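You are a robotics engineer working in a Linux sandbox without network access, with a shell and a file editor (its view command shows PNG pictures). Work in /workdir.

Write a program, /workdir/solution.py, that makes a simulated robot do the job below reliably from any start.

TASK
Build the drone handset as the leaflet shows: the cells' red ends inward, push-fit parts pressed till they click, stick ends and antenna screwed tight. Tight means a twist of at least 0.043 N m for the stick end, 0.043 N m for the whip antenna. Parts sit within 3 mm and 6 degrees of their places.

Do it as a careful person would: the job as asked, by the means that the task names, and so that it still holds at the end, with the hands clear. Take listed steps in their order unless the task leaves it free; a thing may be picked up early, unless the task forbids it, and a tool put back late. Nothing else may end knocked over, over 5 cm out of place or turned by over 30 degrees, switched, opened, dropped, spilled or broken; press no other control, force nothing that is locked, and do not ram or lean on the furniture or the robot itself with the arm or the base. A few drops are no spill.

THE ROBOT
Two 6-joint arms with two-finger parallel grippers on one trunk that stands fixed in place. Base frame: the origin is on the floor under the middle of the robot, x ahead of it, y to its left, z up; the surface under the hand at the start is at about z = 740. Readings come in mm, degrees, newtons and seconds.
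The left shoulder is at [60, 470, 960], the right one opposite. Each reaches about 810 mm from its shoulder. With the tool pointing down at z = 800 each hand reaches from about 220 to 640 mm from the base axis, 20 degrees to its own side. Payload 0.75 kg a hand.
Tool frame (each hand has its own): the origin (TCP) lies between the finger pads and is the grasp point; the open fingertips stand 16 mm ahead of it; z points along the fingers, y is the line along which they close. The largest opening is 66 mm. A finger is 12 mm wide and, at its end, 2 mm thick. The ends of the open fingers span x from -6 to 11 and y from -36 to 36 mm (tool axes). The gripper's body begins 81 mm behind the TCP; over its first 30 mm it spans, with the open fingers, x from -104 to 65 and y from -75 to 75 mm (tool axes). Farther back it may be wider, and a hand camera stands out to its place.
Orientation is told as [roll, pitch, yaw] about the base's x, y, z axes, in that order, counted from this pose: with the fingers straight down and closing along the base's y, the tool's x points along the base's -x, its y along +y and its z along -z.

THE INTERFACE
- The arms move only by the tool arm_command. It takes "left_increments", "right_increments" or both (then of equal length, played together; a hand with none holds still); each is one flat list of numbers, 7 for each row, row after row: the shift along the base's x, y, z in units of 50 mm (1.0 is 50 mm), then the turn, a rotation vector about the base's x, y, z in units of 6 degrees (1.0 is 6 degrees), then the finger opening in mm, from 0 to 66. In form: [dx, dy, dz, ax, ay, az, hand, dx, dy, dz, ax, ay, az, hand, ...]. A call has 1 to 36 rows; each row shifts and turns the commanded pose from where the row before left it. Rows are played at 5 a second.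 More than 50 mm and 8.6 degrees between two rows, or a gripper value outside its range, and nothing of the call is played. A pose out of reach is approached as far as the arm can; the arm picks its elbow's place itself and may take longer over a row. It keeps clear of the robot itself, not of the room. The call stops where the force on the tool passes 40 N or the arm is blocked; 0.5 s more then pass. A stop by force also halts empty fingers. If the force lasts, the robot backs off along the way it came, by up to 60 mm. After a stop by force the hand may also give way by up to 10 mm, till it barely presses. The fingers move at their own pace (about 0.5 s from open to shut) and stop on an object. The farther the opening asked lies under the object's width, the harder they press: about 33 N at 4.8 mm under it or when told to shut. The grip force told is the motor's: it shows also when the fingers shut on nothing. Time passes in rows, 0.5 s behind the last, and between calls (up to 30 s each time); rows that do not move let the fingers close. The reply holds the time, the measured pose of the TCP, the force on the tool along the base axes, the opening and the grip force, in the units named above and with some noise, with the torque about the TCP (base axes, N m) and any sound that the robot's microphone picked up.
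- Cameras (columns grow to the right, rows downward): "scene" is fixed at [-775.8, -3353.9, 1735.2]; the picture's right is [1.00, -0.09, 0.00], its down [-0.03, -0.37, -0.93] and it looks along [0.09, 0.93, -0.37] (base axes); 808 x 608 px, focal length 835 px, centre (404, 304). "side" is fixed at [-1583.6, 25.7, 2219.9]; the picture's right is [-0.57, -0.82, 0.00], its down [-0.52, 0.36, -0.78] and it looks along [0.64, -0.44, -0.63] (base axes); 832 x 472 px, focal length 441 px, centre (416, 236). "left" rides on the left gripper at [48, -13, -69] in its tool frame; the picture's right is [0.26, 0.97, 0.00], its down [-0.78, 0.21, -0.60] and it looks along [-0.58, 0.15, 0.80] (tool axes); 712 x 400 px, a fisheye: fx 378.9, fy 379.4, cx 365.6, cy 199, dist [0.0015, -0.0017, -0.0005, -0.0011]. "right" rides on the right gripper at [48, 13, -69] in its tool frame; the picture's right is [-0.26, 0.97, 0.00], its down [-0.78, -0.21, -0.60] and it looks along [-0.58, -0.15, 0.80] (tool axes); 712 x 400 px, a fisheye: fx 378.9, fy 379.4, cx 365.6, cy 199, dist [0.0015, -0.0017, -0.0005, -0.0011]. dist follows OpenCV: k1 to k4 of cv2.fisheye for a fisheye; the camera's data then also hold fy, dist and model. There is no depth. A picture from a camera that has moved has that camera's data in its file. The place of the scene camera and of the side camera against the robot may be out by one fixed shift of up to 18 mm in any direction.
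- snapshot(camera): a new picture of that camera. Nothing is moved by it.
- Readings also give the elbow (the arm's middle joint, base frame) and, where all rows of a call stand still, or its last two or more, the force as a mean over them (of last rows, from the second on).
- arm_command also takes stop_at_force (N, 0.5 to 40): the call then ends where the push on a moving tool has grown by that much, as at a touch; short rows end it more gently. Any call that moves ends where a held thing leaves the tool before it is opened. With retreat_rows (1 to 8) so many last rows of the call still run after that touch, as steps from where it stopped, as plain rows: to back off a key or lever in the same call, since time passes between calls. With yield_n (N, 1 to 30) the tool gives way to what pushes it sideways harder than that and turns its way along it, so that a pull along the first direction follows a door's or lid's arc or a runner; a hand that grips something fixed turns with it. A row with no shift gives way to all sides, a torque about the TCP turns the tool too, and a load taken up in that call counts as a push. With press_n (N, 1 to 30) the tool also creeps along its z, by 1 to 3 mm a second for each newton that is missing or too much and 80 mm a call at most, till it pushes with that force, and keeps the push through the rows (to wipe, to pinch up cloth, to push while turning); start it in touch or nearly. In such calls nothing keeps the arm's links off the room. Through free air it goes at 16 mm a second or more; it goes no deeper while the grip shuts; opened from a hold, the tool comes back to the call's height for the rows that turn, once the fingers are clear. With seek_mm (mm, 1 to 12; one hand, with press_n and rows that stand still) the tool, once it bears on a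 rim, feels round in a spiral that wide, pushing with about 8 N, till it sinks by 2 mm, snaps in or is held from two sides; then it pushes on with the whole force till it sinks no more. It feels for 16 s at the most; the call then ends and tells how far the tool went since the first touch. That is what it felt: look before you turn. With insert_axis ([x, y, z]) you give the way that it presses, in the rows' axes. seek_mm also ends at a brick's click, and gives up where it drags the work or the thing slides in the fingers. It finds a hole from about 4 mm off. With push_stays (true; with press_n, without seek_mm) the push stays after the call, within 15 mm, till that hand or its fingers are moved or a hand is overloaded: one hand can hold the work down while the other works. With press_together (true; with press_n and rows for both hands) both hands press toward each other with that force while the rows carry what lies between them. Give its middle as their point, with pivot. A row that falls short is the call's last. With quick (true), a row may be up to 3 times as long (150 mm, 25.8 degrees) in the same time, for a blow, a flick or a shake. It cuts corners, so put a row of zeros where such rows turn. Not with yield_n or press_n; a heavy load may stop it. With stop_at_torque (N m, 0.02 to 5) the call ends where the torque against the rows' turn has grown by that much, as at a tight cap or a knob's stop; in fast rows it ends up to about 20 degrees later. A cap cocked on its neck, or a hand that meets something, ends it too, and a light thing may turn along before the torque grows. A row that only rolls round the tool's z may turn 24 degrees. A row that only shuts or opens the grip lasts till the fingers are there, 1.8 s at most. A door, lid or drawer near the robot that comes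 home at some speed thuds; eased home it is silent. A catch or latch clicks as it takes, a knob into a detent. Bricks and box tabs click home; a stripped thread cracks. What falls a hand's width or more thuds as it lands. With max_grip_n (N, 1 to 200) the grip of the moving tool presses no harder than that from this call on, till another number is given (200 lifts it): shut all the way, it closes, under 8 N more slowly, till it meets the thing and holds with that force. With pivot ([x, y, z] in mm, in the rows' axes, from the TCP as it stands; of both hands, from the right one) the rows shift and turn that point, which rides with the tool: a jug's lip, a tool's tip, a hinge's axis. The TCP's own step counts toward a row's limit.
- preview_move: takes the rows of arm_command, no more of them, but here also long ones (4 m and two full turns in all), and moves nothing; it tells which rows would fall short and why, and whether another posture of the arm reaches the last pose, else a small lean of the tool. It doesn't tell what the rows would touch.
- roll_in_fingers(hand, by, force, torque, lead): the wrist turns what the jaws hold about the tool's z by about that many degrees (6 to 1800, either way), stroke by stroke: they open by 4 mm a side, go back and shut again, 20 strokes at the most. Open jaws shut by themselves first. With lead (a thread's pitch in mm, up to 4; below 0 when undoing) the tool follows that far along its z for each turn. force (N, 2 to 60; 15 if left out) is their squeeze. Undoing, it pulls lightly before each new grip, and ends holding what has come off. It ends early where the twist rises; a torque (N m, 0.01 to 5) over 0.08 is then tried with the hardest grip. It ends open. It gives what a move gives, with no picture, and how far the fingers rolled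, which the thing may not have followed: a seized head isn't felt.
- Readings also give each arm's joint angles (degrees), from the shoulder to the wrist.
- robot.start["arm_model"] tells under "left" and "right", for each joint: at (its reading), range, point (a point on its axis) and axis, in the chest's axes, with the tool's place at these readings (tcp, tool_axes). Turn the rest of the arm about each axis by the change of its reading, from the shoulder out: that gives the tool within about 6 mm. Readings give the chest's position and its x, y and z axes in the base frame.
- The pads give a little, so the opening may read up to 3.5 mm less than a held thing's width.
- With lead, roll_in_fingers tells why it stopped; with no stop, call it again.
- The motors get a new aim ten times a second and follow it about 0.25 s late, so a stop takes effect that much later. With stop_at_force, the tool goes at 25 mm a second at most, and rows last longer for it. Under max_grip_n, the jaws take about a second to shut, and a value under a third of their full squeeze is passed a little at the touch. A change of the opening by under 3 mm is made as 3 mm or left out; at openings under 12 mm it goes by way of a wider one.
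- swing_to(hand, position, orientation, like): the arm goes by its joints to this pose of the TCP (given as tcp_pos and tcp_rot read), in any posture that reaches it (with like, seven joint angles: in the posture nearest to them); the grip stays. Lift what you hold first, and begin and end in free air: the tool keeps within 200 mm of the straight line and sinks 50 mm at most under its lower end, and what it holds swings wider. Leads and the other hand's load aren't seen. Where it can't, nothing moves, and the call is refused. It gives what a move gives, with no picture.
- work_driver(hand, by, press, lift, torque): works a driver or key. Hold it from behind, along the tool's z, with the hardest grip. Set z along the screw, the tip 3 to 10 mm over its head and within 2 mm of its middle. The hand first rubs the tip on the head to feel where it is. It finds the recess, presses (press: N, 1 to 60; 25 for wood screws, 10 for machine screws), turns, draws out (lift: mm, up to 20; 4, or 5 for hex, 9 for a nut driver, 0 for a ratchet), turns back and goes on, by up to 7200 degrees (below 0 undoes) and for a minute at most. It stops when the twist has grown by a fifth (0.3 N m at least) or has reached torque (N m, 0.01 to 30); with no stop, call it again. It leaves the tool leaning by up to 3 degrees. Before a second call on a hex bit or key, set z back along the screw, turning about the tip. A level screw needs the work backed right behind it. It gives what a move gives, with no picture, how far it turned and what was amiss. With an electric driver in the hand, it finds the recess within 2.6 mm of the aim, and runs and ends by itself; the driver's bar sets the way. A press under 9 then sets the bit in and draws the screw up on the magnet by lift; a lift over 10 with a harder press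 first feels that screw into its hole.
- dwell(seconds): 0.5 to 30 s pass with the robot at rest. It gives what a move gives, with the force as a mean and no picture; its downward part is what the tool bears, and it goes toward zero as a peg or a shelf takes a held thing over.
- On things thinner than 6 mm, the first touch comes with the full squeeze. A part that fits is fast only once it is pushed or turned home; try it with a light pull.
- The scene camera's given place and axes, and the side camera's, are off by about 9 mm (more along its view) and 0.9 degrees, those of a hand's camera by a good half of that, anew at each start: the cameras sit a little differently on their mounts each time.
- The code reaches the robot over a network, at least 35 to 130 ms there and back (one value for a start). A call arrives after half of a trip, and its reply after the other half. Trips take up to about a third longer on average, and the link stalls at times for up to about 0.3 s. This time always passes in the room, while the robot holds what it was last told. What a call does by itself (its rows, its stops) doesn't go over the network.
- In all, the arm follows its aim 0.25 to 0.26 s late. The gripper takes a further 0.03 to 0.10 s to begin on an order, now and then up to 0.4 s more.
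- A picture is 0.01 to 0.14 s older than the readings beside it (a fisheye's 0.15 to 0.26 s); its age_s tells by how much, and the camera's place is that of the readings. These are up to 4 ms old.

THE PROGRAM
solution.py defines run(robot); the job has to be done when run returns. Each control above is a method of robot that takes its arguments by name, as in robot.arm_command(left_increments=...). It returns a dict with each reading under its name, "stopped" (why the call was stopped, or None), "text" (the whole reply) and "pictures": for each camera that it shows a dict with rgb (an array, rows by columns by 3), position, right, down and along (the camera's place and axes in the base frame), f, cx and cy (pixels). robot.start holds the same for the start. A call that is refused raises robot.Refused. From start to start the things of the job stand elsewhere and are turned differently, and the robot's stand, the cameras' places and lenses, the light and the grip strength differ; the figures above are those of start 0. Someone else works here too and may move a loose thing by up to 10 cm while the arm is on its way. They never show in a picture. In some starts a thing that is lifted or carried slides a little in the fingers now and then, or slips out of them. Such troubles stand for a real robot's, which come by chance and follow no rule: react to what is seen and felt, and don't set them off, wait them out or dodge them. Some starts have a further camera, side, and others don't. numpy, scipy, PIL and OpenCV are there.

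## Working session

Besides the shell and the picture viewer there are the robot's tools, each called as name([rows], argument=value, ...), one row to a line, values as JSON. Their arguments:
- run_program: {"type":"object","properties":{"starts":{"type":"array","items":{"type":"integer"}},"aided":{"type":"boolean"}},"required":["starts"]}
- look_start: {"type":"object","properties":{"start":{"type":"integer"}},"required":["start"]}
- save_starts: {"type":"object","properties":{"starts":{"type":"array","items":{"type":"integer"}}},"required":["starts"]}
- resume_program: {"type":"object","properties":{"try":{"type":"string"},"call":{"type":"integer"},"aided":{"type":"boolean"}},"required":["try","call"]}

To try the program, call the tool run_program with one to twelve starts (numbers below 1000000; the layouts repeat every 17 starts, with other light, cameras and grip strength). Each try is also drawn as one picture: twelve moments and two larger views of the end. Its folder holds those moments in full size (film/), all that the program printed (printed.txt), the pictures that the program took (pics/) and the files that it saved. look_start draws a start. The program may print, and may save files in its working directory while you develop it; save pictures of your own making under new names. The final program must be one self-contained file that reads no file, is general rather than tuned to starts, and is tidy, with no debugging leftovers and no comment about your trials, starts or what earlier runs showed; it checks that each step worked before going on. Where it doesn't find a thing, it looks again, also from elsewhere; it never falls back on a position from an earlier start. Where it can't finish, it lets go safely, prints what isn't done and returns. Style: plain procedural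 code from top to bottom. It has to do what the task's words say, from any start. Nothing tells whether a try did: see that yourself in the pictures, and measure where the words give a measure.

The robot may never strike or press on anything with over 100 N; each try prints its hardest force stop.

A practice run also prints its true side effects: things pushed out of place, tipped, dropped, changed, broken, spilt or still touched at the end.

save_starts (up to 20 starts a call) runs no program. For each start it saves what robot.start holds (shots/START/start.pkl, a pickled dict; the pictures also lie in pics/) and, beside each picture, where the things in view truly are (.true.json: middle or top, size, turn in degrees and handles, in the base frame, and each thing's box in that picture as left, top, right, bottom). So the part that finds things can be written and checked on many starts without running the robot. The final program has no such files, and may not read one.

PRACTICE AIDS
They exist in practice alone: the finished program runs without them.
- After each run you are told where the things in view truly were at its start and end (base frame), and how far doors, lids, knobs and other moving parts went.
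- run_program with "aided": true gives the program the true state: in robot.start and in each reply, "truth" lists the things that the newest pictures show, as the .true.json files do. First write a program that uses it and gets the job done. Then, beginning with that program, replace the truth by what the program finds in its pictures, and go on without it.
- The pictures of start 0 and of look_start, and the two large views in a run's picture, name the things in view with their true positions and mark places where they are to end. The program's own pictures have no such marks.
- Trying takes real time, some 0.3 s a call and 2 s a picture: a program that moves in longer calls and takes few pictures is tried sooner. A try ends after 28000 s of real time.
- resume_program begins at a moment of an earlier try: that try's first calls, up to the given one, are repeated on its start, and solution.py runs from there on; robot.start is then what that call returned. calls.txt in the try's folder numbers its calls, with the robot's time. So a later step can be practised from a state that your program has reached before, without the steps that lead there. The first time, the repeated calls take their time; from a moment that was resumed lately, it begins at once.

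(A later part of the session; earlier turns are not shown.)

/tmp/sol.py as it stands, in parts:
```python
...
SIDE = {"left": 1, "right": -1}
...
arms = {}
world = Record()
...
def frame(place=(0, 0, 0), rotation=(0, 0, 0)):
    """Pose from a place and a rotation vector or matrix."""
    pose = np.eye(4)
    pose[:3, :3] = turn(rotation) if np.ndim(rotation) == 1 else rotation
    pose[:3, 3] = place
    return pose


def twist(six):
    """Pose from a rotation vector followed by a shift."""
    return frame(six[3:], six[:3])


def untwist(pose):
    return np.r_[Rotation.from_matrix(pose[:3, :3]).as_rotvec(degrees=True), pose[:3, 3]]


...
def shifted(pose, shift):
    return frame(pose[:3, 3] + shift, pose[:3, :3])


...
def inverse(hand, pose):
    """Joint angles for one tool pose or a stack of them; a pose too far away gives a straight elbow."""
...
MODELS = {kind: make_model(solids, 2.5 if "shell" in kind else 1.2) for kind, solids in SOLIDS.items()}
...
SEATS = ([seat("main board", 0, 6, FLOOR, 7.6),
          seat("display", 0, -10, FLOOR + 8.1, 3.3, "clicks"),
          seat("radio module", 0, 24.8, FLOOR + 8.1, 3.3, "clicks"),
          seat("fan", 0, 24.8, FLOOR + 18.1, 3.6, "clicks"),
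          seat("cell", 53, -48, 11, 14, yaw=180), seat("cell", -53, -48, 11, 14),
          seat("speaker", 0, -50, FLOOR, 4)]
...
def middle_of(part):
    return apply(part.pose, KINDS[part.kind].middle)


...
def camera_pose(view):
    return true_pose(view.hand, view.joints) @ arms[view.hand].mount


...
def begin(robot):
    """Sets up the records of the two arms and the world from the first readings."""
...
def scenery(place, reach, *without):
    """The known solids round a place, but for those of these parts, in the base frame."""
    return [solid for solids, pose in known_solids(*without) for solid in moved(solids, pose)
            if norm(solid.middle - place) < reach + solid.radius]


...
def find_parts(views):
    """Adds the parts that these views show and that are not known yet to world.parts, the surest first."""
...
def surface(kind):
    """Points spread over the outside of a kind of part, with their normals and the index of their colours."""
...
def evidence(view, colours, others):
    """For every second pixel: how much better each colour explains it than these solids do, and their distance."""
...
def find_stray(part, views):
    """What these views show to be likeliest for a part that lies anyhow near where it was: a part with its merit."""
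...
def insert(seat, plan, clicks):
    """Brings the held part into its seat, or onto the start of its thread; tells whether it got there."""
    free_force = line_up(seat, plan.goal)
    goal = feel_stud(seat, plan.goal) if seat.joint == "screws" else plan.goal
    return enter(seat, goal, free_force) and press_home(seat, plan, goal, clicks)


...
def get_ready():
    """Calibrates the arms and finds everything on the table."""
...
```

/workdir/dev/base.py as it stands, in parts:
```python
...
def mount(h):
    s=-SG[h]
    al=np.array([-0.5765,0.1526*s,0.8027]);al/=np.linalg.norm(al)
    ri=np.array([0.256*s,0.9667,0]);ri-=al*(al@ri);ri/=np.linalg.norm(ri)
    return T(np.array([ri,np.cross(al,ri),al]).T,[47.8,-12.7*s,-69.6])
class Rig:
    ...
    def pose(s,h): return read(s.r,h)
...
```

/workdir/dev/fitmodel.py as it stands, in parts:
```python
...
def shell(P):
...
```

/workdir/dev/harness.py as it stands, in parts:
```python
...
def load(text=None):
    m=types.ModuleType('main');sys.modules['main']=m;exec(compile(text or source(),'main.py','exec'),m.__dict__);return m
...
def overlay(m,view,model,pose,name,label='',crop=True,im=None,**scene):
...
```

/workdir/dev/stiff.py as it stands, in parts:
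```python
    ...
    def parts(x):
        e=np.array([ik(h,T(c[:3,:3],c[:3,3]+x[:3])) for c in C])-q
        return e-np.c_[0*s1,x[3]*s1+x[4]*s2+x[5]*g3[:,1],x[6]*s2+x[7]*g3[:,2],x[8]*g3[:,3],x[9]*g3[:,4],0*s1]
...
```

```bash
cd /workdir && cat > pm <<'E'
#!/usr/bin/env python3
# pm RUN cols scale n n n : montage of the program's own pictures by file number (rotated 180)
import sys,glob,cv2,numpy as np
run,cols,sc=sys.argv[1],int(sys.argv[2]),float(sys.argv[3]);ims=[]
for n in sys.argv[4:]:
    f=[f for f in glob.glob(f'/workdir/runs/{run}*/pics/{int(n):03d}_*.png')][0]
    im=cv2.imread(f)[::-1,::-1].copy();im=cv2.resize(im,None,fx=sc,fy=sc,interpolation=cv2.INTER_CUBIC if sc>1 else cv2.INTER_AREA)
    cv2.putText(im,f.split('/')[-1],(5,20),0,.6,(0,255,255),2);ims.append(im)
while len(ims)%cols: ims.append(ims[0]*0)
cv2.imwrite('/tmp/m.jpg',np.vstack([np.hstack(ims[k:k+cols]) for k in range(0,len(ims),cols)]),[1,90])
E
chmod +x pm; ls runs/046_start117/pics | grep png | sort -n | sed -n 1,90p | tr '\n' ' '; ./pm 046_start117 2 1 186 190 197 207 210 212 215 217
```

```text
000_left.png 000_right.png 000_scene.png 000_side.png 004_left.png 007_left.png 009_right.png 011_right.png 015_right.png 017_right.png 020_right.png 022_right.png 024_right.png 027_right.png 029_right.png 031_right.png 034_right.png 036_right.png 038_right.png 041_right.png 045_left.png 047_left.png 049_left.png 052_left.png 054_left.png 056_left.png 059_left.png 061_left.png 063_left.png 066_left.png 068_left.png 070_left.png 073_left.png 075_left.png 077_left.png 080_left.png 082_left.png 085_left.png 087_left.png 090_left.png 092_left.png 095_left.png 097_left.png 100_left.png 103_left.png 105_left.png 108_left.png 112_right.png 114_right.png 117_right.png 119_right.png 122_right.png 124_right.png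 128_left.png 130_left.png 133_left.png 140_left.png 149_left.png 160_left.png 162_left.png 170_left.png 172_left.png 174_left.png 186_left.png 190_right.png 197_right.png 207_left.png 210_left.png 212_left.png 215_left.png 217_left.png 219_left.png 222_left.png 224_left.png 226_left.png 230_right.png 232_right.png 234_right.png 236_right.png 238_right.png 240_right.png 242_right.png 244_right.png 246_right.png 248_right.png 251_right.png 253_right.png 256_left.png 258_left.png 260_left.png 
```

View /tmp/m.jpg

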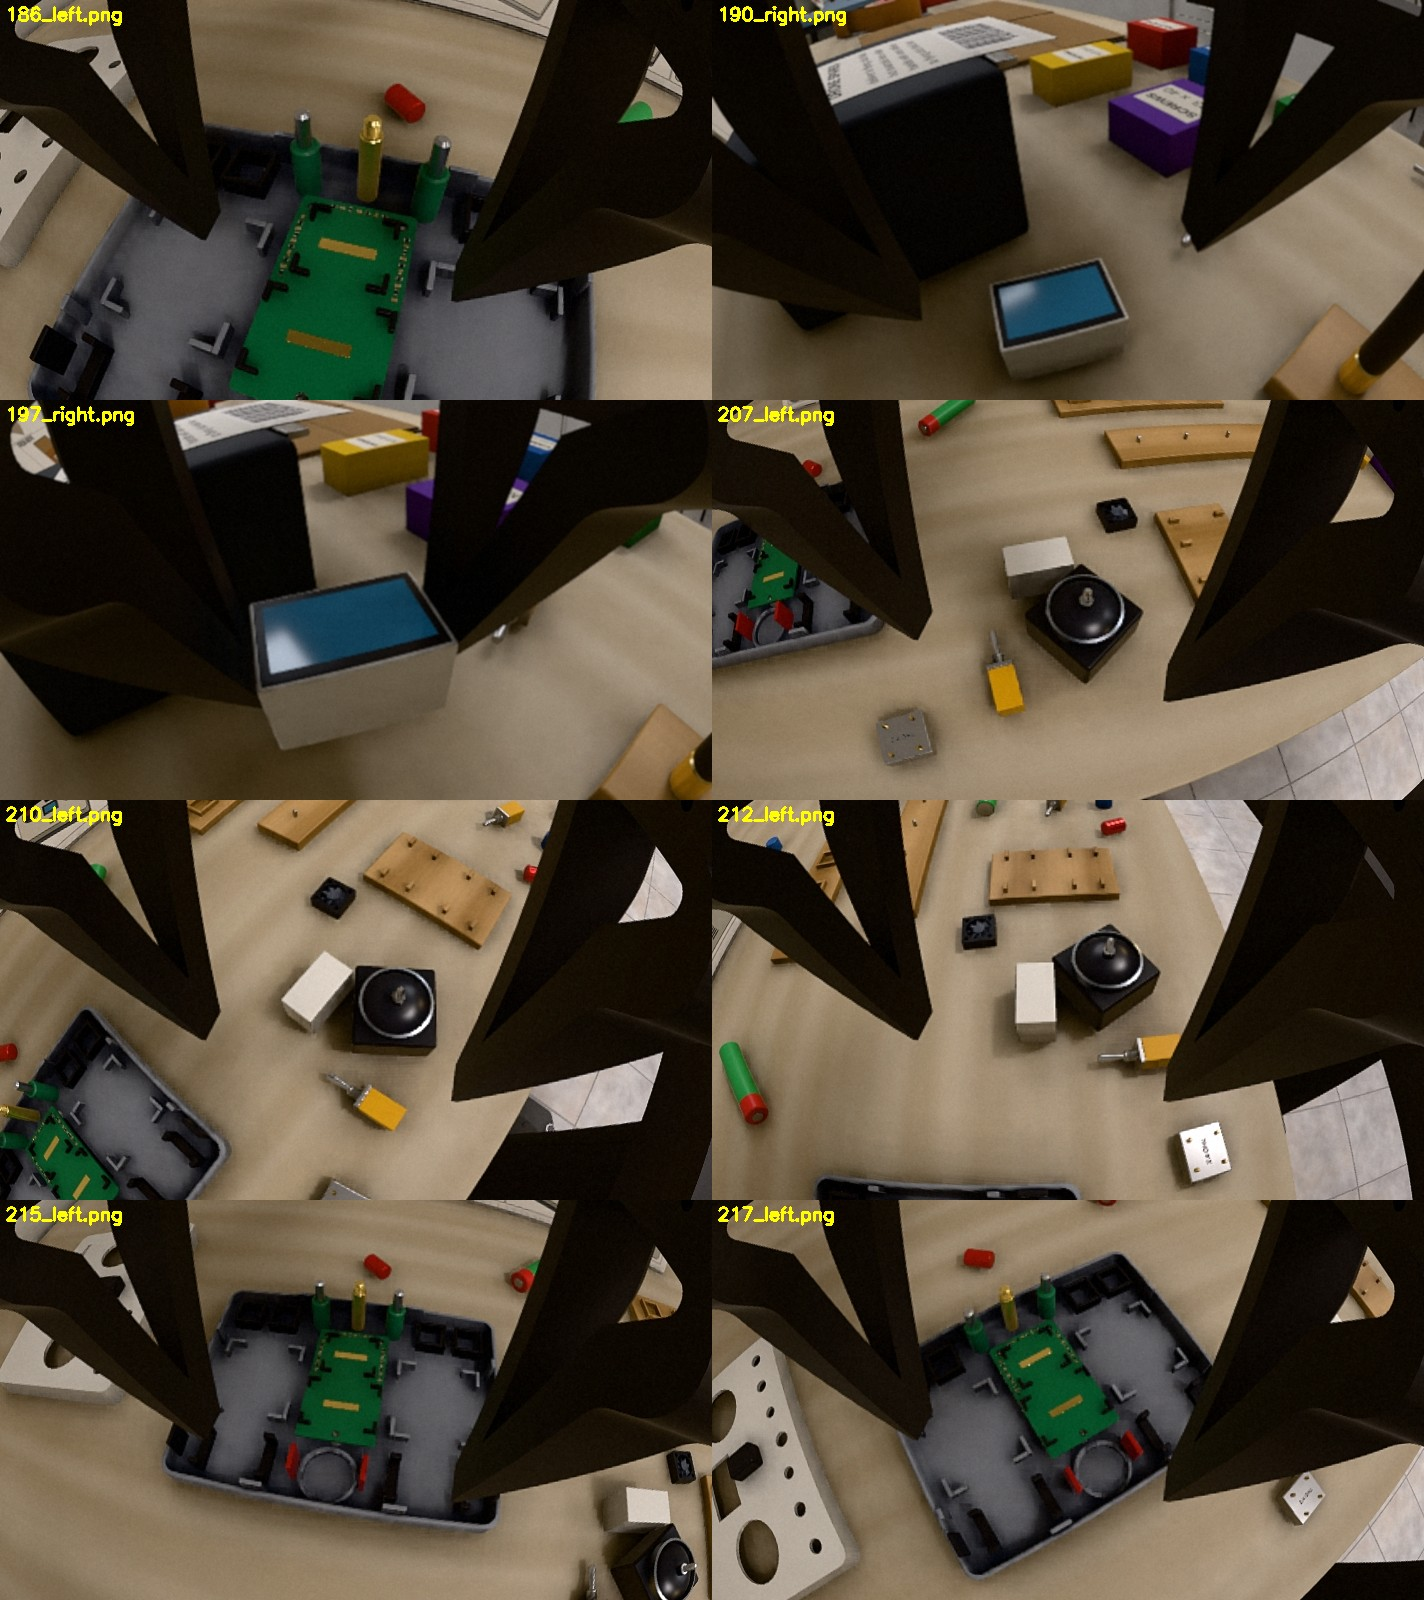

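```bash
cd /workdir && cat runs/046_start117/pics/207_left.json; echo; cat runs/046_start117/pics/000_left.json | head -c 600; echo; ls shots | head -30; sed -n 328,362p solution.py; nproc; free -g
```

```text
{"position": [264.8, 86.2, 942.2], "right": [0.1998, 0.9798, -0.0062], "down": [0.8738, -0.1753, 0.4535], "along": [0.4433, -0.0959, -0.8912], "f": 378.9, "cx": 365.6, "cy": 199.0, "fy": 379.4, "dist": [0.0015, -0.0017, -0.0005, -0.0011], "model": "fisheye", "age_s": 0.183}
{"position": [331.6, 163.2, 1065.9], "right": [-0.2508, 0.9679, 0.0196], "down": [0.786, 0.1918, 0.5878], "along": [0.5651, 0.1629, -0.8087], "f": 378.9, "cx": 365.6, "cy": 199.0, "fy": 379.4, "dist": [0.0015, -0.0017, -0.0005, -0.0011], "model": "fisheye", "age_s": 0.183}
0
1
10
11
12
13
14
15
16
2
3
4
5
6
7
8
9
    "main board": board_solids(),
    "display": [box(0, 0, 38, 26.1, 0, 21.2, WHITE), box(0, 0, 35.5, 23.6, 21.2, 21.3, BLACK),
                box(0, 0, 32.2, 19.3, 21.2, 21.4, SKY)],
    "radio module": [box(0, 0, 28, 24, 0, 10, STEEL)] + [rod(*p, 1, 10, 13.6, GOLD) for p in quadrants(8.1, 8.1)],
    "fan": [box(0, 0, 22.6, 22.6, 0, 8, (0.16, 0.16, 0.16)), rod(0, 0, 4.1, 8, 8.1, CHARCOAL)],
    "cell": moved([rod(0, 0, 8.6, -32.2, 20.4, (0.15, 0.6, 0.28)), rod(0, 0, 8.6, 20.4, 32.1, RED)],
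                  frame((0, 0, 9), 90 * Y)),
    "speaker": [rod(0, 0, 13, 0, 10.9, STEEL), rod(0, 0, 11.4, 10.9, 11, BLACK)],
    "switch": [box(0, 0, 13.7, 13.7, 0, 22.6, YELLOW), box(0, 0, 14, 14, 22.6, 25.3, STEEL),
               rod(0, 0, 3.1, 25.3, 32.3, STEEL), rod(0, 0, 1.2, 32.3, 47.5, STEEL, 1.8)],
    "gimbal": [box(0, 0, 45.8, 45.8, 0, 24, BLACK), rod(0, 0, 20.5, 24, 29.7, BLACK, edges=False),
               rod(0, 0, 20.6, 29.5, 29.8, STEEL), rod(0, 0, 18.6, 29.8, 29.9, BLACK),
               rod(0, 0, 16, 29.9, 35, BLACK, 6, edges=False), rod(0, 0, 3.6, 35, 37, STEEL),
               rod(0, 0, 2.2, 37, 46.5, STEEL)],
    "knob": [rod(0, 0, 8.45, 0, 14.3, BLUE)],
    "stick end": [rod(0, 0, 6.25, 0, 19.9, RED)],
    "antenna": [rod(0, 0, 6.3, 0, 12, GOLD), rod(0, 0, 5.5, 12, 67, BLACK), rod(0, 0, 5.5, 67, 72, BLACK, 3.7)],
}
MODELS = {kind: make_model(solids, 2.5 if "shell" in kind else 1.2) for kind, solids in SOLIDS.items()}


# ---------------------------------------------------------------- the kinds of parts and their seats

def describe(hue, area, symmetry, middle, widths, tip, ups=(Z,), spare=()):
    """A kind of part.

    hue, area: the colour patch that gives it away; symmetry: how often it repeats round its z (0 for round);
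    middle: where it is gripped; widths: its width there along x and y; tip: how high over its foot the fingers end
    when it is fitted; ups: the directions that may point up when it lies on the table; spare: further holds, each as
    point, closing direction and width, that will do for carrying it.
    """
    axes = [(turn(degrees * Z) @ X, widths[0]) for degrees in range(0, 180, 15)] if not symmetry else zip((X, Y), widths)
    holds = [Record(point=np.array(middle, float), axis=axis, width=width, cost=0) for axis, width in axes if width]
    holds += [Record(point=np.array(point, float), axis=axis, width=width, cost=45 if axis is Z or width < 5 else 25)
              for point, axis, width in spare]
2
               total        used        free      shared  buff/cache   available
Mem:               3           0           2           0           1           3
Swap:              0           0           0
```

```bash
cd /workdir && python3 - <<'E'
import cv2,glob,numpy as np
fs=sorted(glob.glob('runs/046_start117/film/*.png'))[:6]
ims=[cv2.imread(f) for f in fs];print(ims[0].shape)
h,w=ims[0].shape[:2]
ims=[cv2.resize(i[int(h*.35):int(h*.75),int(w*.25):int(w*.85)],None,fx=1.5,fy=1.5,interpolation=cv2.INTER_CUBIC) for i in ims]
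cv2.imwrite('/tmp/m.jpg',np.vstack([np.hstack(ims[k:k+2]) for k in (0,2,4)]))
E
```

```text
(400, 640, 3)
```

View /tmp/m.jpg

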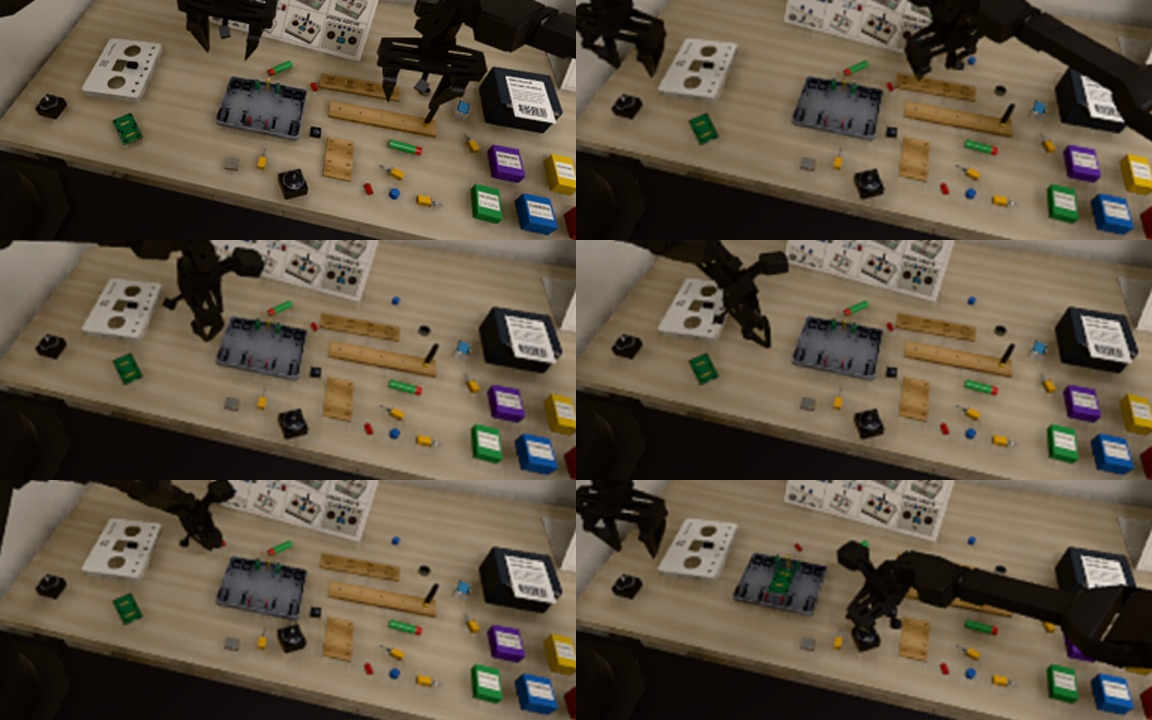

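```bash
cd /workdir && cat > dev/replay.py <<'E'
import sys;sys.path.insert(0,'/workdir/dev')
from harness import *
import json
class Fake:
    Refused=RuntimeError
    def __init__(s,run):
        s.dir=glob.glob(f'/workdir/runs/{run}*')[0]
        s.files=sorted((int(os.path.basename(f).split('_')[0]),os.path.basename(f)[:-4].split('_')[1]) for f in glob.glob(s.dir+'/pics/*.png'))
        s.queue=[f for f in s.files if f[0]>0]
    def pic(s,n,h):
        p=json.load(open(f'{s.dir}/pics/{n:03d}_{h}.json'));p['rgb']=cv2.imread(f'{s.dir}/pics/{n:03d}_{h}.png')[...,::-1];return p
    def snapshot(s,camera): return {'pictures':{camera:s.now}}
def campose(m,p): return m.twist(m.untwist(m.frame(p['position'],np.array([p[k] for k in('right','down','along')]).T)))
def nominal(m,h):
    s=m.SIDE[h];return m.twist(m.untwist(m.frame((48,-13*s,-69),np.array([[.26*s,.97,0],[-.78,.21*s,-.6],[-.58,.15*s,.8]]).T)))
def setup(run,text=None,ready=True):
    m=load(text);f=Fake(run);m.debug=lambda *a:None
    cache=f'/tmp/replay_{run}.pkl'
    st=pickle.load(open('/workdir/shots/0/start.pkl','rb'))
    m.anchor=lambda *a,**k:None
    f.start=st;m.begin(f);noms={h:m.arms[h].mount.copy() for h in m.HANDS}
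    p=f.pic(0,'left');m.world.lens=m.Record(focal=np.array([p['f'],p['fy']]),centre=np.array([p['cx'],p['cy']]),bend=np.r_[np.asarray(p['dist'])[::-1],1])
    def move(hand,*poses,gap=None,**k):
        if gap is not None: m.arms[hand].opening=gap
        return True
    m.move=move;m.travel=lambda hand,pose,gap=None,**k:move(hand,gap=gap)
    take=m.take_view
    def view_at(n,gap=66):
        h=dict(f.files)[n];f.now=f.pic(n,h);a=m.arms[h];a.joints=m.inverse(h,campose(m,f.now)@m.inv(noms[h]));a.gap=gap
        v=take(h);v.n=n;return v
    def take_view(hand):
        n,h=f.queue.pop(0);assert h==hand,(n,h);return view_at(n,m.arms[h].opening)
    m.take_view=take_view;m.view_at=view_at;m.fake=f
    if ready:
        if os.path.exists(cache):
            d=pickle.load(open(cache,'rb'));vars(m.world).update(d['world']);m.arms.update(d['arms']);f.queue=d['queue']
        else:
            m.get_ready()
            pickle.dump(dict(world={k:v for k,v in vars(m.world).items() if k!='robot'},arms=m.arms,queue=f.queue),open(cache,'wb'))
    return m
if __name__=='__main__':
    m=setup(sys.argv[1]);print(m.fake.queue[:3],m.world.table,m.world.shell[:3,3])
    for p in m.world.parts: print(p.kind,m.middle_of(p),round(p.merit,2),p.flat)
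E
time python3 dev/replay.py 046_start117
```

```text
[(128, 'left'), (130, 'left'), (133, 'left')] 740.1136833531324 [458.78 119.56 740.11]
front shell [499.41 450.82 766.11] 0.84 True
gimbal [282.78  22.87 756.11] 0.78 True
gimbal [344.57 582.74 756.11] 0.8 True
main board [331.21 391.69 747.11] 0.79 True
display [ 555.95 -314.35  752.11] 0.68 True
fan [422.05  -5.41 745.11] 0.72 True
cell [ 426.1  -190.37  748.75] 0.73 True
cell [589.02 102.94 748.75] 0.82 True
speaker [ 602.05 -238.01  746.11] 0.72 True
switch [320.65  90.63 747.11] 0.71 True
switch [ 311.38 -227.47  747.11] 0.71 True
switch [ 358.92 -170.95  747.11] 0.75 True
knob [ 312.84 -169.93  748.11] 0.84 True
knob [ 684.2  -172.98  748.11] 0.8 True
stick end [ 311.41 -121.59  746.39] 0.73 True
antenna [ 493.9  -233.62  781.12] 0.77 False
switch [ 466.06 -327.2   747.11] 0.64 True
radio module [302.38 149.83 746.11] 0.53 True
stick end [549.6   13.84 748.06] 0.42 False
real	1m1.605s
user	0m57.922s
sys	0m3.574s
```

```bash
cd /workdir && cat > /tmp/t117.py <<'E'
import sys;sys.path.insert(0,'/workdir/dev')
from replay import *
m=setup('046_start117');w=m.world
w.shell=m.frame((440,249,w.table),-90*m.Z)
for p in w.parts:
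    if p.kind=='main board': p.seat=m.SEATS[0].pose
    if p.kind=='stick end' and not p.flat: p.pose=m.shifted(p.pose,np.array([10,230,0]))
part=[p for p in w.parts if p.kind=='display'][0];w.parts=[p for p in w.parts if p is not part]
views=[m.view_at(n) for n in (207,210,212)]
c=m.camera_pose(views[1]);target=c[:3,3]+c[:3,2]*(w.table-c[2,3])/c[2,2];print(target)
part.pose=m.frame(np.r_[target[:2],w.table+24],0*m.Z)
def debug(tag,_,part,views,choices,best):
    for p in sorted(choices,key=lambda p:-p.merit): print(round(p.merit,2),round(p.edges,2),round(p.colours,2),m.middle_of(p),p.pose[2,:3],p.flat)
m.debug=debug
t=time.time();b=m.find_stray(part,views);print(time.time()-t)
ims=[overlay(m,v,m.MODELS['display'],m.inv(m.camera_pose(v))@b.pose,None)[::-1,::-1][200:700,400:1100] for v in views]
cv2.imwrite('/tmp/m.jpg',np.hstack(ims))
E
python3 /tmp/t117.py
```

```text
[372.03  48.55 740.11]
0.56 0.29 0.19 [333.42  48.35 752.11] [ 0. -0.  1.] True
0.56 0.29 0.19 [333.42  48.35 752.11] [ 0. -0.  1.] True
0.56 0.29 0.19 [333.4   48.29 752.11] [ 0. -0.  1.] True
0.56 0.29 0.19 [333.43  48.38 752.11] [ 0. -0.  1.] True
0.56 0.29 0.19 [333.43  48.38 752.11] [ 0. -0.  1.] True
0.56 0.29 0.19 [333.43  48.38 752.11] [ 0. -0.  1.] True
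24.06129741668701
```

View /tmp/m.jpg

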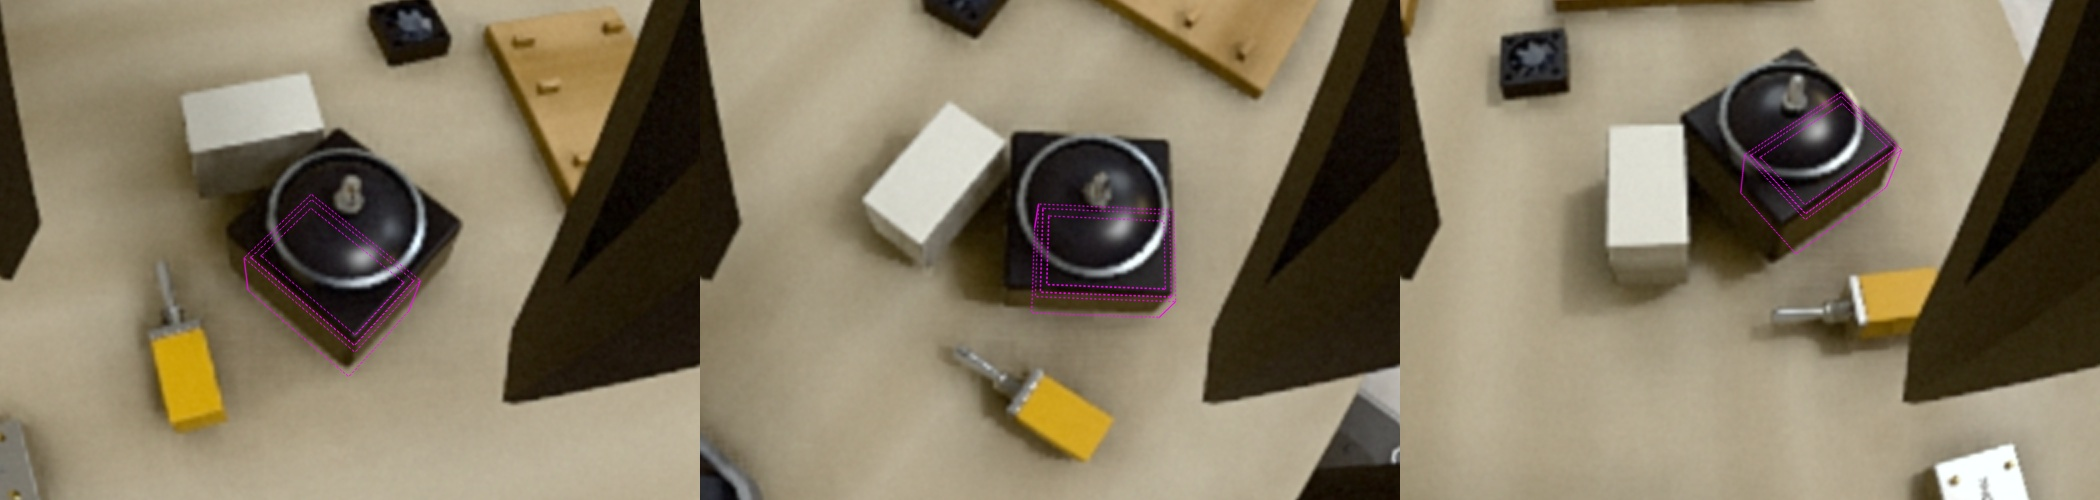

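```bash
cd /workdir && cat >> /tmp/t117.py <<'E'
w.parts=[p for p in w.parts if not(p.kind=='gimbal' and p.pose[1,3]<100)]
t=time.time();m.find_parts(views);print(time.time()-t,[(p.kind,m.middle_of(p),p.merit) for p in w.parts[-2:]])
b=m.find_stray(part,views)
skin=m.surface('display')
ev=m.evidence(views[1],skin.colours,m.scenery(m.middle_of(part),220,part));print(skin.colours)
ims=[overlay(m,v,m.MODELS['display'],m.inv(m.camera_pose(v))@b.pose,None)[::-1,::-1][200:700,400:1100] for v in views]
g=[cv2.cvtColor(cv2.resize((128+127*x[1:-1,1:-1]).clip(0,255).astype(np.uint8),None,fx=4,fy=4)[::-1,::-1][200:700,400:1100],8) for x in ev.gains]
cv2.imwrite('/tmp/m.jpg',np.vstack([np.hstack(ims),np.hstack(g)]))
E
sed -i 's/^t=time.time();b=m.find_stray(part,views);print(time.time()-t)$//; 0,/^ims=/{/^ims=/d}; 0,/^cv2.imwrite/{/^cv2.imwrite/d}' /tmp/t117.py; python3 /tmp/t117.py
```

```text
[372.03  48.55 740.11]
1.4208168983459473 [('stick end', array([559.6 , 243.84, 748.06]), np.float64(0.42281400024256527)), ('gimbal', array([343.59,  40.63, 756.11]), np.float64(0.6424509475377688))]
0.97 0.7 0.2 [385.86  58.42 753.16] [-0.  1. -0.] True
0.97 0.69 0.19 [385.85  58.45 753.16] [-0.  1. -0.] True
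0.97 0.69 0.19 [385.85  58.43 753.16] [-0.  1. -0.] True
0.97 0.69 0.19 [385.83  58.47 753.16] [-0.  1. -0.] True
0.97 0.69 0.19 [385.83  58.48 753.16] [-0.  1. -0.] True
0.97 0.69 0.19 [385.83  58.48 753.16] [-0.  1. -0.] True
[(0.12, 0.11, 0.1), (0.2, 0.5, 0.65), (0.85, 0.84, 0.8)]
```

View /tmp/m.jpg

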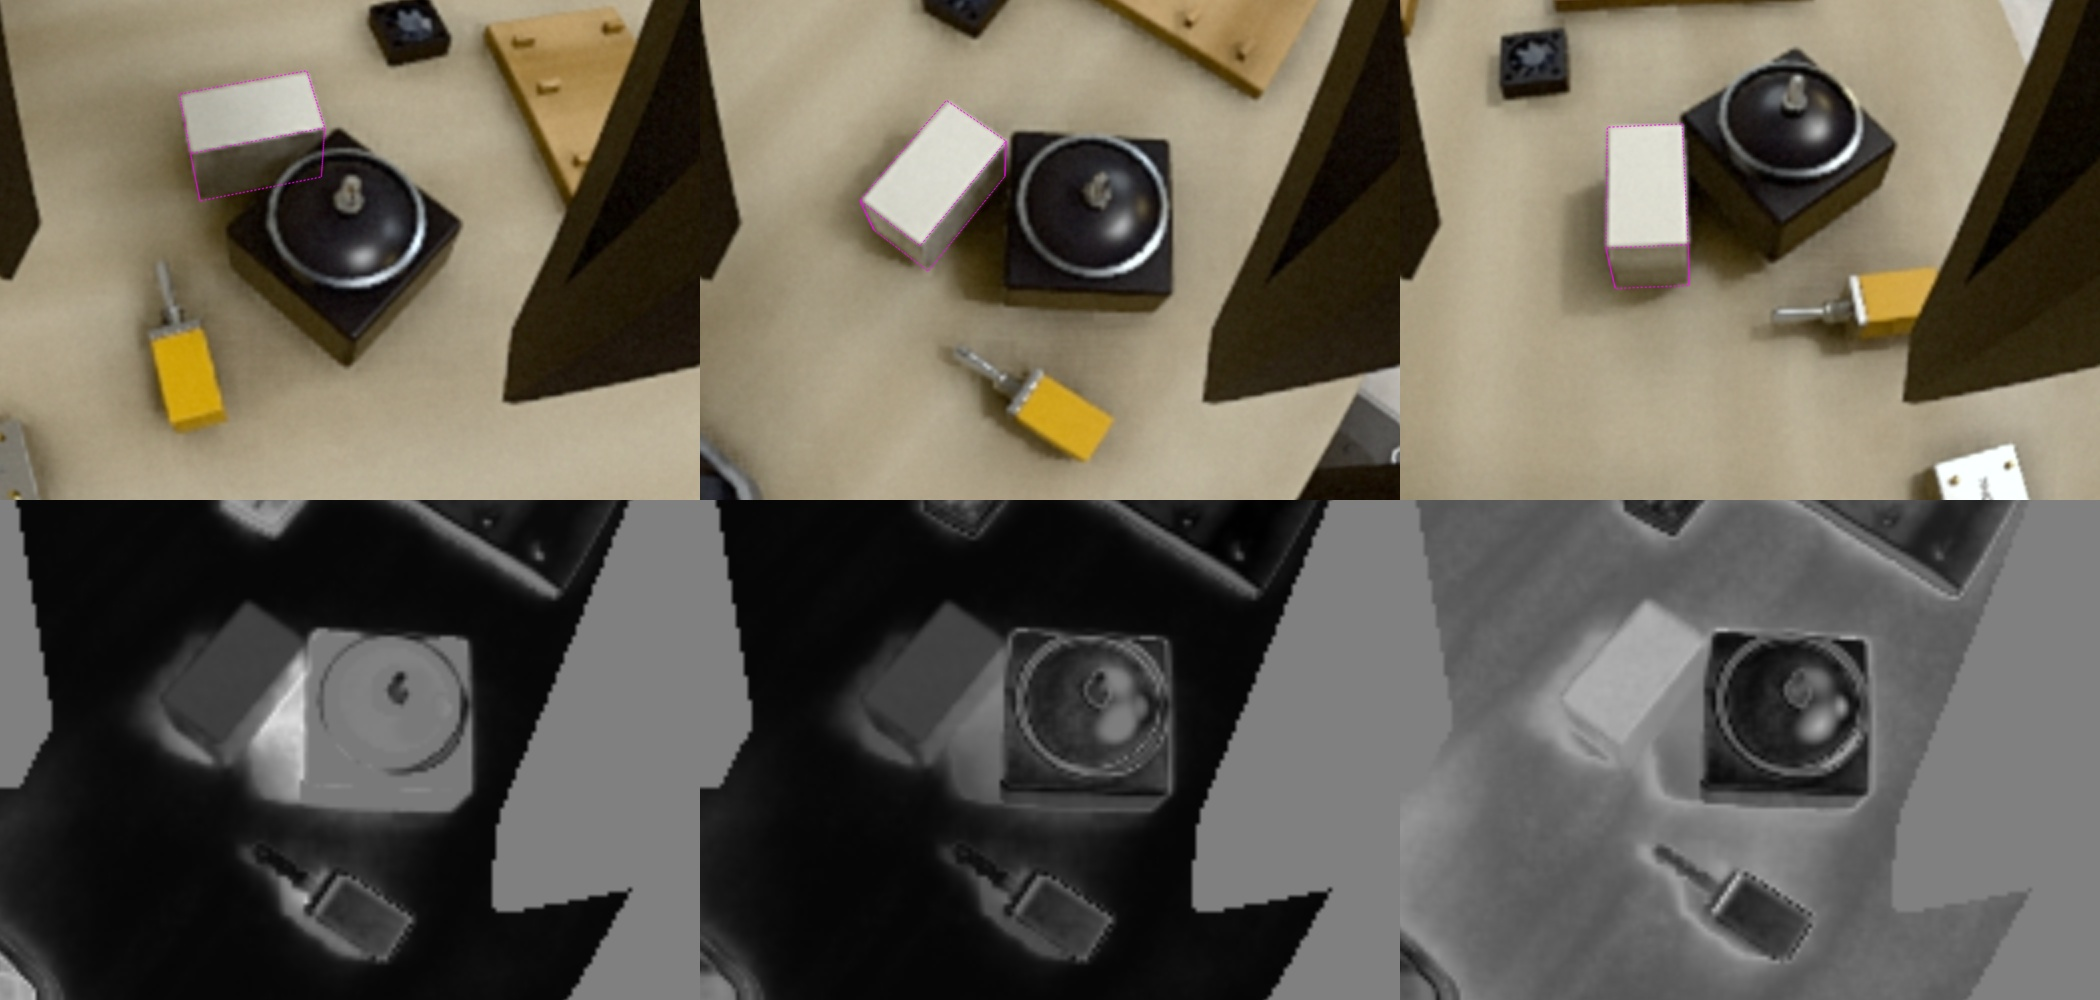

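```bash
cd /workdir && cat > dev/gaps.py <<'E'
import sys,glob,os
for run in sys.argv[1:]:
    d=glob.glob(f'/workdir/runs/{run}*')[0]
    L=[l.split() for l in open(d+'/calls.txt') if l[0].isdigit()]
    pics=sorted(int(os.path.basename(f).split('_')[0]) for f in glob.glob(d+'/pics/*.png') if not os.path.basename(f).startswith('000'))
    snaps=[k for k,l in enumerate(L) if l[3]=='snapshot'];assert len(snaps)==len(pics),(len(snaps),len(pics))
    print(run)
    for j,k in enumerate(snaps):
        if k+1<len(L) and float(L[k+1][1])-float(L[k][1])>12 and j>1 and snaps[j-2]>=k-6:
            print('  call',L[k][0],'t',L[k][1],'gap',round(float(L[k+1][1])-float(L[k][1])),'pics',*pics[max(0,j-8):j+3])
E
python3 dev/gaps.py 046_start108 046_start110 046_start111 046_start112 046_start114 046_start116 046_start118
```

```text
046_start108
  call 103 t 155.2 gap 34 pics 103 105 108 112 114 117 119 122 124 128 137
  call 118 t 209.2 gap 34 pics 114 117 119 122 124 128 137 139 141 145 149
  call 128 t 260.8 gap 37 pics 124 128 137 139 141 145 149 151 153 156 162
  call 140 t 313.2 gap 34 pics 141 145 149 151 153 156 162 164 167 171 173
  call 143 t 351.5 gap 13 pics 145 149 151 153 156 162 164 167 171 173 181
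  call 156 t 384.8 gap 23 pics 156 162 164 167 171 173 181 183 185 188 194
  call 168 t 422.4 gap 22 pics 171 173 181 183 185 188 194 196 198 201 206
046_start110
  call 93 t 130.0 gap 34 pics 90 92 95 99 101 104 106 109 111 115 121
  call 501 t 867.2 gap 18 pics 510 515 517 519 525 534 545 548 550 552 558
  call 705 t 1228.6 gap 15 pics 719 729 736 738 741 754 756 758 760 762 764
  call 711 t 1248.4 gap 19 pics 738 741 754 756 758 760 762 764 766 769 776
046_start111
  call 103 t 158.1 gap 34 pics 103 105 108 112 114 117 119 122 124 128 139
  call 438 t 764.0 gap 28 pics 445 452 454 456 460 472 481 483 485 488 495
  call 1106 t 1816.2 gap 24 pics 1021 1024 1026 1030 1032 1163 1165 1167 1169 1172 1178
046_start112
  call 93 t 123.6 gap 34 pics 90 92 95 99 101 104 106 109 111 115 123
  call 151 t 272.2 gap 15 pics 133 138 149 158 168 172 174 176 178 181 183
  call 157 t 291.9 gap 17 pics 158 168 172 174 176 178 181 183 185 188 198
  call 696 t 1216.4 gap 32 pics 718 720 730 732 734 741 745 747 749 752 754
046_start114
  call 103 t 155.1 gap 33 pics 103 105 108 112 114 117 119 122 124 127 134
  call 128 t 225.1 gap 23 pics 119 122 124 127 134 146 148 150 153 156 158
  call 134 t 253.0 gap 24 pics 127 134 146 148 150 153 156 158 160 163 173
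  call 596 t 1111.7 gap 18 pics 611 616 618 620 624 634 644 646 648 650 658
  call 877 t 1583.3 gap 16 pics 830 834 860 862 892 895 932 934 936 938 944
046_start116
  call 103 t 156.1 gap 34 pics 103 105 108 112 114 117 119 122 124 128 139
  call 345 t 527.6 gap 17 pics 360 362 364 366 368 370 381 383 385 388 393
  call 407 t 636.9 gap 19 pics 412 417 419 421 433 436 446 448 451 453 461
  call 421 t 675.0 gap 19 pics 433 436 446 448 451 453 461 464 466 468 476
  call 827 t 1376.2 gap 30 pics 825 827 829 836 838 840 881 883 885 887 890
046_start118
  call 97 t 143.6 gap 34 pics 95 97 100 103 105 108 112 114 117 121 130
  call 120 t 210.8 gap 17 pics 108 112 114 117 121 130 139 141 144 147 157
  call 199 t 350.7 gap 22 pics 190 200 210 212 214 225 227 229 232 235 237
  call 205 t 377.3 gap 21 pics 212 214 225 227 229 232 235 237 239 242 248
  call 302 t 535.1 gap 26 pics 304 312 322 324 326 335 338 340 342 345 351
  call 645 t 1109.7 gap 33 pics 663 665 677 679 681 690 694 696 698 701 703
  call 651 t 1147.1 gap 32 pics 679 681 690 694 696 698 701 703 705 707 713
  call 663 t 1193.4 gap 35 pics 696 698 701 703 705 707 713 715 717 720 726
  call 675 t 1243.4 gap 33 pics 705 707 713 715 717 720 726 728 730 732 739
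  call 760 t 1383.7 gap 30 pics 791 793 796 798 800 803 813 815 817 819 821
```

```bash
cd /workdir && ls runs/046_start118/pics | grep png | sort -n | awk -F_ '$1>=680 && $1<=900 {printf "%s ", $1}'; ./pm 046_start118 3 0.9 690 694 696 703 707 713 717 726 730 739 791 803
```

```text
681 690 694 696 698 701 703 705 707 713 715 717 720 726 728 730 732 739 749 751 760 762 764 770 774 776 779 781 783 785 787 789 791 793 796 798 800 803 813 815 817 819 821 826 828 830 836 847 853 855 857 868 873 883 890 892 894 
```

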